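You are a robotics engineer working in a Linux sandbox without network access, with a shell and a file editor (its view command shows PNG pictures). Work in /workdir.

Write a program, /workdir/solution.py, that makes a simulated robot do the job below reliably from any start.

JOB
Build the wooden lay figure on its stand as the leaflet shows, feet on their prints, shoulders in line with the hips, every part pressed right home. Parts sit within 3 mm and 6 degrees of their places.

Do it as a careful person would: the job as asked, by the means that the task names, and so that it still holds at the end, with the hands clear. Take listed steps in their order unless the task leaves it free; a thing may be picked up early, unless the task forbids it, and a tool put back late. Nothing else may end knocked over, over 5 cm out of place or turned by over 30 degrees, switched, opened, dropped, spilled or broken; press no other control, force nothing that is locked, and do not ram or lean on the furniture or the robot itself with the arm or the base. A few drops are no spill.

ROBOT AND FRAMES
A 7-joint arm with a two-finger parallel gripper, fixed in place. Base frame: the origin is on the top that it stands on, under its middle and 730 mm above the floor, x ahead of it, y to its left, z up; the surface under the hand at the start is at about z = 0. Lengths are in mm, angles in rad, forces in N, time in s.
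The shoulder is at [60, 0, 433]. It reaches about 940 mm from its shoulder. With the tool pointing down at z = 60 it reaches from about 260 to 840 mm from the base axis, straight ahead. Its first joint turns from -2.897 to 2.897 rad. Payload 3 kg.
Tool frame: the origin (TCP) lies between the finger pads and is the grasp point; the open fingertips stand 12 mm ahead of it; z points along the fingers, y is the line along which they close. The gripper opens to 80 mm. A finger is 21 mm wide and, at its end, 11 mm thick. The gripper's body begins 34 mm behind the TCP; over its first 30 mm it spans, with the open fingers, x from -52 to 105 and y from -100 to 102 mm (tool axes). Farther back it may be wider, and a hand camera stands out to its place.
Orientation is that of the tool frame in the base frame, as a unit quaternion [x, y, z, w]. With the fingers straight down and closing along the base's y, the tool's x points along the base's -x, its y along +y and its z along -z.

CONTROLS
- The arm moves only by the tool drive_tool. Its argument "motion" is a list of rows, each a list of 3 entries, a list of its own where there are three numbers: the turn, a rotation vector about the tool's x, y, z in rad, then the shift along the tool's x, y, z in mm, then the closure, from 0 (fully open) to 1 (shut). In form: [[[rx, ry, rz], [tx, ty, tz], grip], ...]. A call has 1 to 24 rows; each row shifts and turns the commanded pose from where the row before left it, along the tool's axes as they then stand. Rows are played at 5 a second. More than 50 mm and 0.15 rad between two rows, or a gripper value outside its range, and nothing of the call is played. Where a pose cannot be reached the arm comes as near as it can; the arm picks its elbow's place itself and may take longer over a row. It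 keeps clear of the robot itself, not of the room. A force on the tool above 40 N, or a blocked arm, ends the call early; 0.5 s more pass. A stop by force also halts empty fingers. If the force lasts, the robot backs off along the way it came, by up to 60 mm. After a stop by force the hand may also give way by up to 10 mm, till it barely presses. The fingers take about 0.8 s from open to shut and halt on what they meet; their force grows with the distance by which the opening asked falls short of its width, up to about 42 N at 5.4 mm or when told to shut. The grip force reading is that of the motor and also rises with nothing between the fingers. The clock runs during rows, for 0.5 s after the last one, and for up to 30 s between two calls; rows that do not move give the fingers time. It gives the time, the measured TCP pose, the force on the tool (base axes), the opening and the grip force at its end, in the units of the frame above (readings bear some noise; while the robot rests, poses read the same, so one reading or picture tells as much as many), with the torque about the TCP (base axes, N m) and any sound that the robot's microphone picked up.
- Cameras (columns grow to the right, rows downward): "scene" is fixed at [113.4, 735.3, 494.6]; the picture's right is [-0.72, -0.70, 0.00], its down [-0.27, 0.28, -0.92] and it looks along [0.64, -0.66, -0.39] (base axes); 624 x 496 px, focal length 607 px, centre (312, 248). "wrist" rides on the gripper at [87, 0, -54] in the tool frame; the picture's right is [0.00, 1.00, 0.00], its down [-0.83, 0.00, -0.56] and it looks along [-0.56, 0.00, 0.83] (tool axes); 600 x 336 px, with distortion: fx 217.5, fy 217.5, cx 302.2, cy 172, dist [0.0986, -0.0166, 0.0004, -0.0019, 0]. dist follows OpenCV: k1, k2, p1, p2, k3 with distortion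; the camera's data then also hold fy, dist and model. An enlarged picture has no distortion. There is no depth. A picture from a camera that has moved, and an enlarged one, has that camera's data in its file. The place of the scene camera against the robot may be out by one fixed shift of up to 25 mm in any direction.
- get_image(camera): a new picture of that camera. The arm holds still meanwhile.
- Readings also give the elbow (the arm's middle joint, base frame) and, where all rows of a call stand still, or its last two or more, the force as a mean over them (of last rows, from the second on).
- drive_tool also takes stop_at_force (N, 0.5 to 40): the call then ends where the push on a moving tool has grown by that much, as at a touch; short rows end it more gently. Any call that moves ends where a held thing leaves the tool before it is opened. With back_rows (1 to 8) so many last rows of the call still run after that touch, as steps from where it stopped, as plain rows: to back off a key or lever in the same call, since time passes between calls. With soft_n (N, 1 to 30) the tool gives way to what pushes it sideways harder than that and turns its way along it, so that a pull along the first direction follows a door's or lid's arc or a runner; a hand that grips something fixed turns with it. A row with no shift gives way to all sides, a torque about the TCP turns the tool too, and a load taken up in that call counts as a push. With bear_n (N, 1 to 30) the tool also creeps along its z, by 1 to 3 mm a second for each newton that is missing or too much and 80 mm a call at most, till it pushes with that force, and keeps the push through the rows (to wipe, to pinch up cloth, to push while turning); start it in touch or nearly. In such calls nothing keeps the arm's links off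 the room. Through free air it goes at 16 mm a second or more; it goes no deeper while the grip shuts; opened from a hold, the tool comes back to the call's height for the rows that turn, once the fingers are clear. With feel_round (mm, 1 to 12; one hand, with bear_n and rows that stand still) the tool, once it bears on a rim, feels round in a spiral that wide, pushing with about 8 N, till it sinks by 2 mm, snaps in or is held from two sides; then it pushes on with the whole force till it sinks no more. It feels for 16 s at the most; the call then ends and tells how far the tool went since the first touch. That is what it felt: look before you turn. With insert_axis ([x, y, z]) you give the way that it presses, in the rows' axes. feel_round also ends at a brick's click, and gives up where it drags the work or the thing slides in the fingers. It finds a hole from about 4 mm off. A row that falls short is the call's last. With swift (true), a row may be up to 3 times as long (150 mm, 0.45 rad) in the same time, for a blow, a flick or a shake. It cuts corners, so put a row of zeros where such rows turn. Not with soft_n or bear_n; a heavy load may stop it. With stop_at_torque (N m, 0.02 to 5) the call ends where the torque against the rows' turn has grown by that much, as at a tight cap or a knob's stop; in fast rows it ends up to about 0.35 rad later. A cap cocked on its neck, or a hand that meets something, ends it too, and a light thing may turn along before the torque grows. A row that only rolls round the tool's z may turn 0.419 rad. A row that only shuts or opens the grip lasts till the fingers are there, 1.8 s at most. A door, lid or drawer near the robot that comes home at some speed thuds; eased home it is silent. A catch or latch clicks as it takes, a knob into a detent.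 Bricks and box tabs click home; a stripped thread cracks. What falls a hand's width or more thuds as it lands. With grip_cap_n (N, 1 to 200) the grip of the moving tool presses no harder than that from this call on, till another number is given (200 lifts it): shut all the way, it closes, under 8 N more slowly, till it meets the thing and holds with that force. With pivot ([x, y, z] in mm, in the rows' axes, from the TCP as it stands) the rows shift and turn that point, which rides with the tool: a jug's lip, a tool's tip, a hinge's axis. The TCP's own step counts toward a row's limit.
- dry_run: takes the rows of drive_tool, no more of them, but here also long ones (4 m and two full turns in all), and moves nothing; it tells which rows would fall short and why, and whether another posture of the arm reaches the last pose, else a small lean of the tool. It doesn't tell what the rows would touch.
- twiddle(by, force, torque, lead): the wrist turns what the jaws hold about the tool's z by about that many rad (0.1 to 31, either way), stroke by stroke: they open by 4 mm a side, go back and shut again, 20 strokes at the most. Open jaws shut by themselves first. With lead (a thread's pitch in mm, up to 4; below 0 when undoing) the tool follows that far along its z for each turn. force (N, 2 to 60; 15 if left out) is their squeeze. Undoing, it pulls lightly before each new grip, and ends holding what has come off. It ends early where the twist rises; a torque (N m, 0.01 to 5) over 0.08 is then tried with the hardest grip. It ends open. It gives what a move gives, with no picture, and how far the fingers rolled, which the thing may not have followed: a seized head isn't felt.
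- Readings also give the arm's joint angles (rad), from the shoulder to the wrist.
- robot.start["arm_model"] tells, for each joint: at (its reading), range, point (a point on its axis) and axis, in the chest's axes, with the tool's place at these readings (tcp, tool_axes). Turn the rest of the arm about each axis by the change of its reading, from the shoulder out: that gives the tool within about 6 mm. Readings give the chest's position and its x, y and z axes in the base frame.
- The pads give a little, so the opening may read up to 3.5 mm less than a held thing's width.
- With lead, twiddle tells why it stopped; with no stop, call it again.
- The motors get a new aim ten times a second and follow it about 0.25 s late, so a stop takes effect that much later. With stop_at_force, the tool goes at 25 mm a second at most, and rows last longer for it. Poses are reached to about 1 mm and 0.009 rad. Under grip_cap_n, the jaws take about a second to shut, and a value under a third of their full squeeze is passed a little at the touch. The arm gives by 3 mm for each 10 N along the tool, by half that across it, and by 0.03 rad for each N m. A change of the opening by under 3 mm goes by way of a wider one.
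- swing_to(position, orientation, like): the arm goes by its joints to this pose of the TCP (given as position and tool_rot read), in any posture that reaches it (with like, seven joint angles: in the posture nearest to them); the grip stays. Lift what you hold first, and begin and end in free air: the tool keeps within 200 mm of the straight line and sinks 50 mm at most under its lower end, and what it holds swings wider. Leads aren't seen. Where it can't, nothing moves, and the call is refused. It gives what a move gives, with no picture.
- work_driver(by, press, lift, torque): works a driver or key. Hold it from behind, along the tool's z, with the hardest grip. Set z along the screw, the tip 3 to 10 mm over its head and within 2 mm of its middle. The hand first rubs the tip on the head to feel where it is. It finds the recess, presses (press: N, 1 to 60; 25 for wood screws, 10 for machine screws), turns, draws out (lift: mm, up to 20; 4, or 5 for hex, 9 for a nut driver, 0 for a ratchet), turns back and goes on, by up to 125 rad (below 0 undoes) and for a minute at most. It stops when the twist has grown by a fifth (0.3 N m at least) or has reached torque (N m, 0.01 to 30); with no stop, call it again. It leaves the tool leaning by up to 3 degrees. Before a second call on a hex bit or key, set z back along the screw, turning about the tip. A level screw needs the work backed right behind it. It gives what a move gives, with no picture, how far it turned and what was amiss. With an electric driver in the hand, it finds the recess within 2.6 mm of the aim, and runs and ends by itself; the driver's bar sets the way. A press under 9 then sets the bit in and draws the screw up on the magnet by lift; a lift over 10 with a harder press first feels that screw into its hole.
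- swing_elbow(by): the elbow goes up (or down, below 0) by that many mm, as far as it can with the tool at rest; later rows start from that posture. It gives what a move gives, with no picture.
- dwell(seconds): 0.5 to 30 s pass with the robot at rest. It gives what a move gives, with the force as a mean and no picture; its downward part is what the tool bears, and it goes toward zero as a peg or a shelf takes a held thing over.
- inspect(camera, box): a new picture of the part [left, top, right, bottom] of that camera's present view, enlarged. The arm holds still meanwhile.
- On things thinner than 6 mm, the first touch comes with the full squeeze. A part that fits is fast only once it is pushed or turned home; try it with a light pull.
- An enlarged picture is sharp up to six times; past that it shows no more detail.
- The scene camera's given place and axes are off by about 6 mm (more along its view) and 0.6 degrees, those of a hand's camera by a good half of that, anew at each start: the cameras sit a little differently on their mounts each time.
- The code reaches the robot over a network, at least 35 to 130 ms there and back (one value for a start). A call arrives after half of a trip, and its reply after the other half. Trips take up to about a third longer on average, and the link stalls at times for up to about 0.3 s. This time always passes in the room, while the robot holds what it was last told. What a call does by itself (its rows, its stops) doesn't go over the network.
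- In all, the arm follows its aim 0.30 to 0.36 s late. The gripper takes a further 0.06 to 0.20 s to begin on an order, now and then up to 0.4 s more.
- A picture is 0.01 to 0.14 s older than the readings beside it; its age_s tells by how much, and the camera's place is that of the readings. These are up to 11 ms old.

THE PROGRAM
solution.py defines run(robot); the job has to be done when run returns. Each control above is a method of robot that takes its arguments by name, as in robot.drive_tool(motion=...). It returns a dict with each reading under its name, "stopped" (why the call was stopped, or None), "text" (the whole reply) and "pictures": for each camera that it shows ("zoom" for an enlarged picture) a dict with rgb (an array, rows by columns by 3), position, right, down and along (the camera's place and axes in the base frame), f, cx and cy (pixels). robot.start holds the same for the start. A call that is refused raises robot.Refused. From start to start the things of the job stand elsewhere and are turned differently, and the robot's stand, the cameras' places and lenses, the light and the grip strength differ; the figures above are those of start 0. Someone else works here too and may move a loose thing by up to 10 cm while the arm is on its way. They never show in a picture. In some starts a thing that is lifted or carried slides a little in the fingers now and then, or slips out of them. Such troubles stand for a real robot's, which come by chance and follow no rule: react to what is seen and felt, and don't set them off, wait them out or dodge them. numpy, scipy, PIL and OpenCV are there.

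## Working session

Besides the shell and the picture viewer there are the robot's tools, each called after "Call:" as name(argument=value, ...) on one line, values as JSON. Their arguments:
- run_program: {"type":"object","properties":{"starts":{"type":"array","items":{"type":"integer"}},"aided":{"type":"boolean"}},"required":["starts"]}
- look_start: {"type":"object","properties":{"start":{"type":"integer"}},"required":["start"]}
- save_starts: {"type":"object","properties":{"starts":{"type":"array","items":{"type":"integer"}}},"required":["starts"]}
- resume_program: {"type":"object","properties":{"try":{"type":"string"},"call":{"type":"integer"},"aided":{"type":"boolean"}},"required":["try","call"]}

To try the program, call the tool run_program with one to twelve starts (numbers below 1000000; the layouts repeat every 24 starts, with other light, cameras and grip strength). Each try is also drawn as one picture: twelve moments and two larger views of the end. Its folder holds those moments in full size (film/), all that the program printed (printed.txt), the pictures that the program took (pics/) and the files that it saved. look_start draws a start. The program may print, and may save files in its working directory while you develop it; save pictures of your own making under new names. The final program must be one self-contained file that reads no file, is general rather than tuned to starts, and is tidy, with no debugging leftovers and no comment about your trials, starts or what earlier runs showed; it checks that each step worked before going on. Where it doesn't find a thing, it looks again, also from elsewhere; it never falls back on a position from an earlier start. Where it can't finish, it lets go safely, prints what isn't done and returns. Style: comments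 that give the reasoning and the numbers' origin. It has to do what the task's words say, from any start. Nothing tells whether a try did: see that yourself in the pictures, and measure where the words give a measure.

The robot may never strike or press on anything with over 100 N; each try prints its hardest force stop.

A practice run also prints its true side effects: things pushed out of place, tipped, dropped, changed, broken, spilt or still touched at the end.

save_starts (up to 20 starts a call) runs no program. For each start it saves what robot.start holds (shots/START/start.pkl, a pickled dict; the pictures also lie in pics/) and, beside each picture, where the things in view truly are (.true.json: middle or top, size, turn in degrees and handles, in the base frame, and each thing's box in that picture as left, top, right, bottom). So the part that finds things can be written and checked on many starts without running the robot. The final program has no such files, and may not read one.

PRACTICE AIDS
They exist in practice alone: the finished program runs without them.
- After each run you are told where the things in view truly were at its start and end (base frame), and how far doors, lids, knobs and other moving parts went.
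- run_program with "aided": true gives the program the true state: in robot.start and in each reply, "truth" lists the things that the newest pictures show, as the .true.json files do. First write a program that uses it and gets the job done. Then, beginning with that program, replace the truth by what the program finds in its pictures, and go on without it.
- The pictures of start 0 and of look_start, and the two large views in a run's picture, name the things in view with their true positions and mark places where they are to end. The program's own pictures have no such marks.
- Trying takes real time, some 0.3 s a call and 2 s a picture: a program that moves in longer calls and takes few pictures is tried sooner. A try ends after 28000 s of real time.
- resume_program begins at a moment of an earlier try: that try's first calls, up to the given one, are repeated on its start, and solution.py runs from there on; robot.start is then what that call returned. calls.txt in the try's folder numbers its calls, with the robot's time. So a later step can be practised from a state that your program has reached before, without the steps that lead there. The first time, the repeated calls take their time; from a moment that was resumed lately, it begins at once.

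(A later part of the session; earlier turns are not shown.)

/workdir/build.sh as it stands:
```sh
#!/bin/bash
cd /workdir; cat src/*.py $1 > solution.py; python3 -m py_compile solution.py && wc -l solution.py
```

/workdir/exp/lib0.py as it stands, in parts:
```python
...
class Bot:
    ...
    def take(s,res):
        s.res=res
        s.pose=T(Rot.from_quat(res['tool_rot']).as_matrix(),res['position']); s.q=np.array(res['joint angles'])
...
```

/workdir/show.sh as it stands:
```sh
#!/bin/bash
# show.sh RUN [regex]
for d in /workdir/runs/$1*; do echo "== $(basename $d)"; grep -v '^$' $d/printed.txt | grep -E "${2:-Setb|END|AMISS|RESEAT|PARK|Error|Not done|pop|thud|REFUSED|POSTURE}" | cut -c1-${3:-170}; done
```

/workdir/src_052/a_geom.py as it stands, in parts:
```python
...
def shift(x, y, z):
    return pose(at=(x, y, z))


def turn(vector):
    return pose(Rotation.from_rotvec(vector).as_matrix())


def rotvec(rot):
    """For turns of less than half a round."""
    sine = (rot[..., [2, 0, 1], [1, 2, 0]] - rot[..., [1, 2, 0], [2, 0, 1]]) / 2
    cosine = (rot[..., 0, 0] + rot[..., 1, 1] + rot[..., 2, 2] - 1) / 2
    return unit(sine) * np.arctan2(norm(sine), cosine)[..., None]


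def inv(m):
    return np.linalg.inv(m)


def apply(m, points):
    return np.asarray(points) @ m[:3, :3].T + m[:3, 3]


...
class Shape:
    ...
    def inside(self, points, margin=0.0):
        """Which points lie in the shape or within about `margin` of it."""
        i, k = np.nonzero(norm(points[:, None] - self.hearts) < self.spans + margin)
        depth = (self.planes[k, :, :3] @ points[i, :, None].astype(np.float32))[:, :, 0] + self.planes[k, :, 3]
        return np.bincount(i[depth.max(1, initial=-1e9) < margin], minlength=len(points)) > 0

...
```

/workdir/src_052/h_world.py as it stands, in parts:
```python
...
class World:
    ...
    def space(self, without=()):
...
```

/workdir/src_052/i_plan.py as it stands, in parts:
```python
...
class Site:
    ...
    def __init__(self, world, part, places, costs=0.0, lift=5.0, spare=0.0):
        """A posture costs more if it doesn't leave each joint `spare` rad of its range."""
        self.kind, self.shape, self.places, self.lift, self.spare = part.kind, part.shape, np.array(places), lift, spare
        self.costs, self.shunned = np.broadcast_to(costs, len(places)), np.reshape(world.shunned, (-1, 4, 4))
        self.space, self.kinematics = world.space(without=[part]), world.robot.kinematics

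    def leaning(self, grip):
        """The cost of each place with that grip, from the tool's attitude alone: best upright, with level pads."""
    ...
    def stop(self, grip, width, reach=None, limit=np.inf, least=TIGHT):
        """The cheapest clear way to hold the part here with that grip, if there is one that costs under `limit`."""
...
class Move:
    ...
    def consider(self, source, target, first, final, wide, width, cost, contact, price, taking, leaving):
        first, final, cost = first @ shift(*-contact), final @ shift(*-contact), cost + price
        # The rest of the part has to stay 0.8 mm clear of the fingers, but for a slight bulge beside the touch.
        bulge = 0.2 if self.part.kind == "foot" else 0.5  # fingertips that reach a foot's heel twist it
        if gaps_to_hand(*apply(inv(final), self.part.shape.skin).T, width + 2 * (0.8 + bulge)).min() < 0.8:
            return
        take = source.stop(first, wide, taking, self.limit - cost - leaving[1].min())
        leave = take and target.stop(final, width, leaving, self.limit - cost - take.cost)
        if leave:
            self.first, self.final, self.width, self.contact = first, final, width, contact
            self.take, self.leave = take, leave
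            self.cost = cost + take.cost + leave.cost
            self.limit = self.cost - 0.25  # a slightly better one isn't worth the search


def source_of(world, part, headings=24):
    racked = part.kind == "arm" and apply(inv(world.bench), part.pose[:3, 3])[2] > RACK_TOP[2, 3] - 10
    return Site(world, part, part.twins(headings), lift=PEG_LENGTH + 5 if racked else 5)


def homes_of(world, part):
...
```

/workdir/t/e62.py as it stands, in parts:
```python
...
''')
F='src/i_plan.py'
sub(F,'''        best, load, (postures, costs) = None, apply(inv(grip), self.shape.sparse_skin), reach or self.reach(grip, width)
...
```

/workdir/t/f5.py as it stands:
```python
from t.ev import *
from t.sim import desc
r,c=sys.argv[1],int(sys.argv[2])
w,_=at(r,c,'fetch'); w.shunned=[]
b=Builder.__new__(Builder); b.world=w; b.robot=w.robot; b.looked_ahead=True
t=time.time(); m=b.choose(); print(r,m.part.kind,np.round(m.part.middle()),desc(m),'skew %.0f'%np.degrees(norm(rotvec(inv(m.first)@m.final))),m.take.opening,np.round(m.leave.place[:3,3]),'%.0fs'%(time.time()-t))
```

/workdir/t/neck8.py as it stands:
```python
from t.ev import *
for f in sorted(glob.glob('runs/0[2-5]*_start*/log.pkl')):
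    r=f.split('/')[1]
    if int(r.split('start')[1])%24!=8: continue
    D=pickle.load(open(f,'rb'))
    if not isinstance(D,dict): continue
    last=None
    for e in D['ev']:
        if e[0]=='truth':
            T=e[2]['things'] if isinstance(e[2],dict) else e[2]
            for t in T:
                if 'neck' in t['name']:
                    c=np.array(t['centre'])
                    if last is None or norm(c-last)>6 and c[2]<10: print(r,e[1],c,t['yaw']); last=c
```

View /workdir/v/a.jpg

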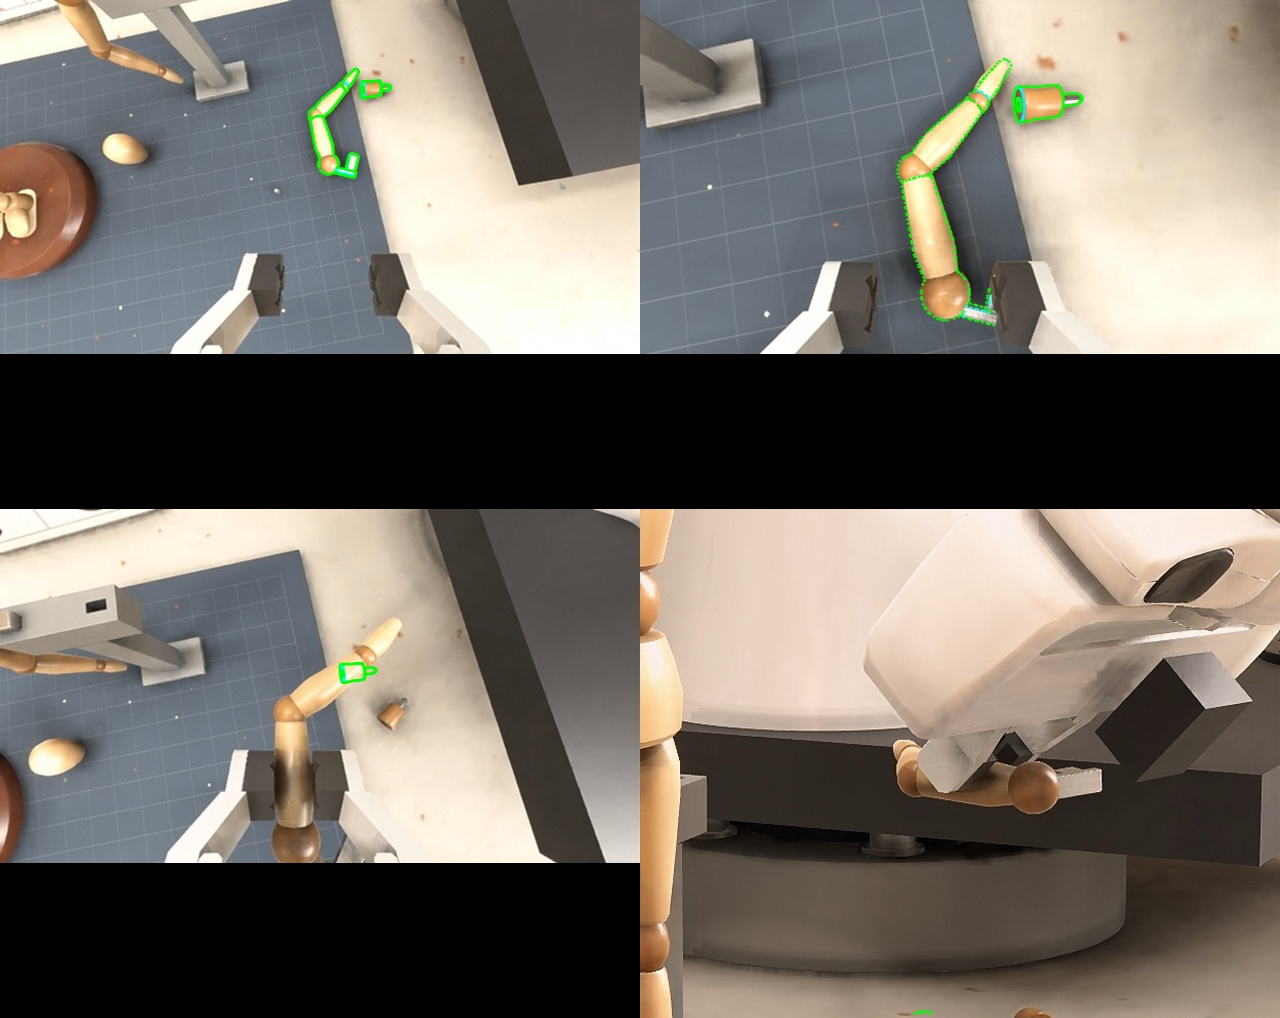

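```bash
cd /workdir && grep -n -A8 "def inside" src/*.py | head -14; cat > t/e63.py <<'E'
from t.edit import *
F='src/i_plan.py'
sub(F,'''        self.space, self.kinematics = world.space(without=[part]), world.robot.kinematics
''','''        self.space, self.kinematics = world.space(without=[part]), world.robot.kinematics
        self.others = [other for other in world.loose if other is not part]
''')
sub(F,'''        take = source.stop(first, wide, taking, self.limit - cost - leaving[1].min())
        leave = take and target.stop(final, width, leaving, self.limit - cost - take.cost)
''','''        take = source.stop(first, wide, taking, self.limit - cost - leaving[1].min())
        if take and wide > width and self.jostles(source, take.tool @ shift(*contact), rotvec(inv(final) @ first)):
            cost += 3  # a round part that is struck may roll out of reach
        leave = take and target.stop(final, width, leaving, self.limit - cost - take.cost)
''')
sub(F,'''            self.limit = self.cost - 0.25  # a slightly better one isn't worth the search
''','''            self.limit = self.cost - 0.25  # a slightly better one isn't worth the search

    def jostles(self, source, pinch, spin):
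        """Whether the part comes within 3 mm of another as fingers that close askew turn it about their pinch."""
        skin = apply(inv(pinch) @ self.part.pose, self.part.shape.sparse_skin)
        swept = np.concatenate([apply(pinch @ turn(share * spin), skin) for share in np.linspace(0.2, 1, 5)])
        return any(other.shape.inside(apply(inv(other.pose), swept), 3).any() for other in source.others)
''')
E
./py t/e63.py && ./build.sh && python3 t/lint.py; (./py t/f5.py 051_start152 522; ./py t/f5.py 051_start146 393 ) & (./py t/f5.py 047_start128 370; ./py t/f5.py 030_start8 375); wait
```

```text
src/a_geom.py:215:    def inside(self, points, margin=0.0):
src/a_geom.py-216-        """Which points lie in the shape or within about `margin` of it."""
src/a_geom.py-217-        i, k = np.nonzero(norm(points[:, None] - self.hearts) < self.spans + margin)
src/a_geom.py-218-        depth = (self.planes[k, :, :3] @ points[i, :, None].astype(np.float32))[:, :, 0] + self.planes[k, :, 3]
src/a_geom.py-219-        return np.bincount(i[depth.max(1, initial=-1e9) < margin], minlength=len(points)) > 0
src/a_geom.py-220-
src/a_geom.py-221-    def outline(self, eye):
src/a_geom.py-222-        """The edge samples that face the eye, how long each looks, and whether it is an outline or only a crease."""
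src/a_geom.py-223-        sight = eye - self.points
2274 solution.py
unused ['run']
2269 def run(robot):
047_start128 arm [240. 128.  15.] 6.5 w15 c0,10 t10>0 skew 14 28.65188722298206 [421. 215.  17.] 11s
051_start152 arm [240. 129.  16.] 6.3 w15 c0,8 t15>15 skew 28 43.84925340370297 [356. 239.  17.] 11s
051_start146 arm [422. 205.  15.] 7.0 w15 c0,10 t3>0 skew 42 54.46169837597372 [476. 247.  17.] 9s
030_start8 arm [239. 128.  15.] 6.3 w15 c0,8 t16>15 skew 28 43.84925340370297 [355. 239.  17.] 11s
```

```bash
cd /workdir && ./build.sh exp/t2.py
```

```text
2367 solution.py
```

Call:
run_program(starts=[176,200,608,170], aided=true)

```text
start 176: the program ran to its end; ended at 1176 s after 715 calls; force stops 0; side effects: none; picture: runs/054_start176/film.png
truly, at the start (base frame, mm): wooden pelvis middle [686.0, 344.0, 23.0], turned 172.0 degrees; wooden arm middle [240.0, 128.0, 15.0], turned -25.0 degrees; wooden arm middle [378.0, 65.0, 73.0], turned 0.0 degrees; wooden foot middle [743.0, 349.0, 15.0], turned -178.0 degrees; wooden shin middle [686.0, 46.0, 41.0], turned 97.0 degrees; wooden thigh middle [749.0, 265.0, 45.0], turned -66.0 degrees; wooden foot middle [501.0, 351.0, 15.0], turned -28.0 degrees; wooden shin middle [368.0, 231.0, 41.0], turned 132.0 degrees; wooden thigh middle [830.0, 16.0, 45.0], turned -173.0 degrees; waist ball middle [567.0, 327.0, 22.0], turned -71.0 degrees; wooden chest middle [536.0, 255.0, 35.0], turned -58.0 degrees; egg-shaped head middle [426.0, 120.0, 25.0], turned -19.0 degrees; figure stand middle [530.0, 150.0, 23.0], turned -180.0 degrees; lay figure work mat middle [530.0, 160.0, 59.0], turned -180.0 degrees
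truly, at the end (base frame, mm): wooden pelvis middle [530.0, 149.0, 187.0], turned 180.0 degrees; wooden arm middle [492.0, 149.0, 213.0], turned 180.0 degrees; wooden arm middle [568.0, 149.0, 213.0], turned 0.0 degrees; wooden foot middle [544.0, 159.0, 43.0], turned 180.0 degrees; wooden shin middle [515.0, 149.0, 81.0], turned 105.0 degrees; wooden thigh middle [544.0, 149.0, 141.0], turned -89.0 degrees; wooden foot middle [515.0, 159.0, 43.0], turned 180.0 degrees; wooden shin middle [544.0, 149.0, 81.0], turned 61.0 degrees; wooden thigh middle [515.0, 149.0, 141.0], turned 13.0 degrees; waist ball middle [530.0, 149.0, 210.0], turned -97.0 degrees; wooden chest middle [530.0, 149.0, 240.0], turned -180.0 degrees; neck piece middle [530.0, 149.0, 271.0], turned 23.0 degrees; egg-shaped head middle [530.0, 149.0, 291.0], turned -130.0 degrees

start 200: the program ran to its end; ended at 1380 s after 845 calls; force stops 0; side effects: none; picture: runs/054_start200/film.png
truly, at the start (base frame, mm): wooden pelvis middle [686.0, 344.0, 23.0], turned 172.0 degrees; wooden arm middle [240.0, 128.0, 15.0], turned -25.0 degrees; wooden arm middle [378.0, 65.0, 73.0], turned 0.0 degrees; wooden foot middle [743.0, 349.0, 15.0], turned -178.0 degrees; wooden shin middle [686.0, 46.0, 41.0], turned 97.0 degrees; wooden thigh middle [749.0, 265.0, 45.0], turned -66.0 degrees; wooden foot middle [501.0, 351.0, 15.0], turned -28.0 degrees; wooden shin middle [368.0, 231.0, 41.0], turned 132.0 degrees; wooden thigh middle [830.0, 16.0, 45.0], turned -173.0 degrees; waist ball middle [567.0, 327.0, 22.0], turned -71.0 degrees; wooden chest middle [536.0, 255.0, 35.0], turned -58.0 degrees; neck piece middle [197.0, 104.0, 7.0], turned -96.0 degrees; egg-shaped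 head middle [426.0, 120.0, 25.0], turned -19.0 degrees; figure stand middle [530.0, 150.0, 23.0], turned -180.0 degrees; lay figure work mat middle [530.0, 160.0, 59.0], turned -180.0 degrees
truly, at the end (base frame, mm): wooden pelvis middle [531.0, 150.0, 187.0], turned -180.0 degrees; wooden arm middle [492.0, 150.0, 213.0], turned -180.0 degrees; wooden arm middle [569.0, 150.0, 213.0], turned 0.0 degrees; wooden foot middle [545.0, 159.0, 43.0], turned -179.0 degrees; wooden shin middle [545.0, 150.0, 81.0], turned 122.0 degrees; wooden thigh middle [545.0, 150.0, 141.0], turned -163.0 degrees; wooden foot middle [516.0, 159.0, 43.0], turned -180.0 degrees; wooden shin middle [516.0, 149.0, 81.0], turned 140.0 degrees; wooden thigh middle [516.0, 149.0, 141.0], turned 15.0 degrees; waist ball middle [531.0, 150.0, 210.0], turned -85.0 degrees; wooden chest middle [531.0, 150.0, 240.0], turned -180.0 degrees; neck piece middle [531.0, 150.0, 271.0], turned -37.0 degrees; egg-shaped head middle [530.0, 150.0, 291.0], turned -113.0 degrees

start 608: the program ran to its end; ended at 1504 s after 841 calls; force stops 0; side effects: none; picture: runs/054_start608/film.png
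truly, at the start (base frame, mm): wooden pelvis middle [686.0, 344.0, 23.0], turned 172.0 degrees; wooden arm middle [240.0, 128.0, 15.0], turned -25.0 degrees; wooden arm middle [378.0, 65.0, 73.0], turned 0.0 degrees; wooden foot middle [743.0, 349.0, 15.0], turned -178.0 degrees; wooden shin middle [686.0, 46.0, 41.0], turned 97.0 degrees; wooden thigh middle [749.0, 265.0, 45.0], turned -66.0 degrees; wooden foot middle [501.0, 351.0, 15.0], turned -28.0 degrees; wooden shin middle [368.0, 231.0, 41.0], turned 132.0 degrees; wooden thigh middle [830.0, 16.0, 45.0], turned -173.0 degrees; waist ball middle [567.0, 327.0, 22.0], turned -71.0 degrees; wooden chest middle [536.0, 255.0, 35.0], turned -58.0 degrees; egg-shaped head middle [426.0, 120.0, 25.0], turned -19.0 degrees; figure stand middle [530.0, 150.0, 23.0], turned -180.0 degrees; lay figure work mat middle [530.0, 160.0, 59.0], turned -180.0 degrees; lay figure leaflet middle [539.0, -163.0, 133.0], turned -176.0 degrees
truly, at the end (base frame, mm): wooden pelvis middle [528.0, 149.0, 187.0], turned -180.0 degrees; wooden arm middle [490.0, 150.0, 213.0], turned 179.0 degrees; wooden arm middle [566.0, 149.0, 213.0], turned -1.0 degrees; wooden foot middle [543.0, 159.0, 43.0], turned 179.0 degrees; wooden shin middle [514.0, 149.0, 81.0], turned 132.0 degrees; wooden thigh middle [514.0, 149.0, 141.0], turned 142.0 degrees; wooden foot middle [514.0, 159.0, 43.0], turned 180.0 degrees; wooden shin middle [543.0, 149.0, 81.0], turned 125.0 degrees; wooden thigh middle [543.0, 149.0, 141.0], turned 28.0 degrees; waist ball middle [528.0, 149.0, 210.0], turned -88.0 degrees; wooden chest middle [528.0, 149.0, 240.0], turned 179.0 degrees; neck piece middle [528.0, 149.0, 271.0], turned 41.0 degrees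; egg-shaped head middle [528.0, 149.0, 291.0], turned -126.0 degrees

start 170: the program ran to its end; ended at 1145 s after 707 calls; force stops 0; side effects: none; picture: runs/054_start170/film.png
truly, at the start (base frame, mm): wooden pelvis middle [251.0, 113.0, 24.0], turned 109.0 degrees; wooden arm middle [309.0, 189.0, 73.0], turned -135.0 degrees; wooden arm middle [423.0, 205.0, 14.0], turned 114.0 degrees; wooden foot middle [550.0, 674.0, 23.0], turned 138.0 degrees; wooden shin middle [371.0, 563.0, 41.0], turned -142.0 degrees; wooden thigh middle [653.0, 565.0, 45.0], turned -164.0 degrees; wooden foot middle [178.0, 424.0, 23.0], turned -82.0 degrees; wooden shin middle [407.0, 549.0, 41.0], turned -66.0 degrees; wooden thigh middle [502.0, 590.0, 45.0], turned -68.0 degrees; waist ball middle [242.0, 444.0, 22.0], turned 147.0 degrees; wooden chest middle [169.0, 303.0, 35.0], turned -7.0 degrees; neck piece middle [233.0, 335.0, 21.0], turned -35.0 degrees; egg-shaped head middle [272.0, 501.0, 25.0], turned 178.0 degrees
truly, at the end (base frame, mm): wooden pelvis middle [411.0, 409.0, 187.0], turned 44.0 degrees; wooden arm middle [383.0, 383.0, 213.0], turned -135.0 degrees; wooden arm middle [438.0, 436.0, 213.0], turned 45.0 degrees; wooden foot middle [414.0, 427.0, 43.0], turned -135.0 degrees; wooden shin middle [400.0, 399.0, 81.0], turned 87.0 degrees; wooden thigh middle [421.0, 420.0, 141.0], turned 18.0 degrees; wooden foot middle [393.0, 406.0, 43.0], turned -135.0 degrees; wooden shin middle [421.0, 420.0, 81.0], turned 70.0 degrees; wooden thigh middle [400.0, 399.0, 141.0], turned 13.0 degrees; waist ball middle [411.0, 409.0, 210.0], turned 66.0 degrees; wooden chest middle [411.0, 409.0, 240.0], turned 45.0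 degrees; neck piece middle [411.0, 409.0, 271.0], turned 98.0 degrees; egg-shaped head middle [411.0, 409.0, 291.0], turned 96.0 degrees; lay figure leaflet middle [593.0, 177.0, 133.0], turned -140.0 degrees; figure stand middle [411.0, 410.0, 23.0], turned -135.0 degrees
```

```bash
cd /workdir && ./build.sh && ./show.sh 054 'Setb|END|AMISS|RESEAT|Error|Not done|thud|FETCH (arm|neck|head)' 135; ./py t/neck8.py | grep 054
```

```text
2274 solution.py
== 054_start170
Setback: the foot isn't as it was seen.
Setback: a move was stopped (stopped in row 7: the held thing left the tool; the commanded pose is now the measured one).
#457 t743 FETCH arm [309. 189.  73.] cost 1.2 w18 c6,2 t21>23 skew 0 to [398. 397. 257.]
#494 t796 FETCH arm [422. 206.  14.] cost 7.4 w15 c0,10 t5>0 skew 42 to [453. 314.  17.]
#549 t901 FETCH arm [430. 269.  15.] cost 5.6 w13 c0,8 t5>89 skew 0 to [423. 422. 257.]
#607 t997 FETCH neck [234. 335.  22.] cost 0.7 w13 c0,5 t2>0 skew 0 to [411. 408. 257.]
#654 t1070 FETCH head [272. 501.  25.] cost 0.1 w25 c0,2 t9>12 skew 0 to [411. 409. 273.]
#707 t1145 END built 13 setbacks 2 open 0 cpu 158
== 054_start176
#385 t616 FETCH arm [240. 128.  16.] cost 6.0 w15 c0,10 t9>0 skew 14 to [416. 307.  17.]
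#450 t736 FETCH arm [400. 260.  16.] cost 5.4 w14 c6,7 t3>89 skew 0 to [511. 150. 257.]
#491 t814 FETCH arm [378.  66.  73.] cost 1.5 w18 c-3,7 t13>12 skew 0 to [548. 149. 257.]
#533 t873 FETCH neck [197. 104.   6.] cost 5.0 w13 c3,8 t11>15 skew 0 to [391. 269.  16.]
#616 t1021 FETCH neck [400. 261.  16.] cost 3.5 w13 c-6,7 t2>89 skew 0 to [529. 149. 257.]
#660 t1092 FETCH head [426. 121.  26.] cost 3.0 w25 c6,7 t54>56 skew 0 to [529. 149. 273.]
#715 t1176 END built 13 setbacks 0 open 0 cpu 188
== 054_start200
#366 t588 FETCH arm [240. 128.  16.] cost 6.4 w15 c0,10 t10>0 skew 14 to [417. 307.  17.]
#430 t708 FETCH arm [401. 259.  15.] cost 5.5 w14 c6,8 t3>89 skew 0 to [513. 150. 257.]
#474 t793 FETCH arm [379.  65.  73.] cost 1.2 w18 c-3,5 t13>12 skew 0 to [548. 150. 257.]
#513 t849 FETCH neck [198. 104.   6.] cost 4.9 w13 c3,8 t9>15 skew 0 to [391. 269.  16.]
#596 t994 FETCH neck [401. 259.  15.] cost 3.9 w13 c0,10 t36>56 skew 0 to [531. 150. 257.]
Setback: a move was stopped (stopped in row 2: the force on the tool changed by as much as was asked; the commanded pose now lies on th
#635 t1055 FETCH neck [401. 259.  16.] cost 3.4 w13 c6,7 t1>89 skew 0 to [531. 150. 257.]
Setback: the neck needs another grip.
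#705 t1166 FETCH neck [355. 276.  15.] cost 3.8 w13 c-3,10 t23>70 skew 0 to [531. 150. 257.]
#743 t1226 FETCH head [427. 120.  25.] cost 1.6 w25 c0,5 t11>12 skew 0 to [530. 150. 273.]
Setback: there is no clear way for the arm.
#788 t1299 FETCH head [426. 120.  26.] cost 2.4 w25 c3,5 t46>45 skew 0 to [530. 149. 273.]
#845 t1380 END built 13 setbacks 3 open 0 cpu 216
== 054_start608
Setback: a move was stopped (stopped in row 9: the held thing left the tool; the commanded pose is now the measured one).
#413 t720 FETCH arm [240. 128.  16.] cost 5.5 w15 c0,8 t9>0 skew 14 to [416. 307.  17.]
#470 t827 FETCH arm [401. 259.  16.] cost 5.4 w14 c6,7 t3>89 skew 0 to [510. 149. 258.]
#508 t908 FETCH arm [378.  65.  73.] cost 1.3 w18 c-3,5 t13>12 skew 0 to [546. 149. 257.]
#542 t964 FETCH neck [197. 104.   7.] cost 4.8 w13 c0,8 t10>15 skew 0 to [391. 269.  16.]
#628 t1123 FETCH neck [397. 264.  15.] cost 3.6 w13 c-6,8 t3>89 skew 0 to [528. 149. 257.]
#646 t1170     . drive_tool stopped in row 3: the held thing left the tool; th F [0.6, -0.4, -0.4] w 0.0 ['heard: thud']
Setback: a carry was stopped (stopped in row 3: the held thing left the tool; the commanded pose is now the measured one).
#691 t1239 FETCH neck [400. 267.  15.] cost 3.7 w13 c6,7 t4>89 skew 0 to [528. 149. 257.]
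Setback: the neck needs another grip.
#746 t1340 FETCH neck [356. 276.  16.] cost 4.6 w13 c-3,10 t22>70 skew 0 to [528. 149. 257.]
#784 t1407 FETCH head [426. 120.  26.] cost 1.9 w25 c0,5 t58>56 skew 0 to [527. 149. 273.]
#841 t1504 END built 13 setbacks 3 open 0 cpu 244
054_start176 19 [197. 104.   7.] -96.0
054_start200 1 [197. 104.   7.] -96.0
054_start608 21 [197. 104.   7.] -96.0
```

```bash
cd /workdir && cat src/*.py | cmp - solution.py && echo same && python3 t/lint.py; wc -l solution.py; cp solution.py final_055.py; ls
```

```text
same
unused ['run']
2269 def run(robot):
2274 solution.py
__pycache__
build.sh
dev.py
exp
final_049.py
final_052.py
final_055.py
ml.py
mont.py
mount10.npy
mount9.npy
pics
py
runs
shots
show.sh
solution.py
src
src_032
src_040
src_047
src_048
src_049
src_052
src_bak1
start0
t
t_arm.py
t_bias.py
t_cal.py
t_cal2.py
t_prof.py
t_rect.py
t_shape.py
v
```

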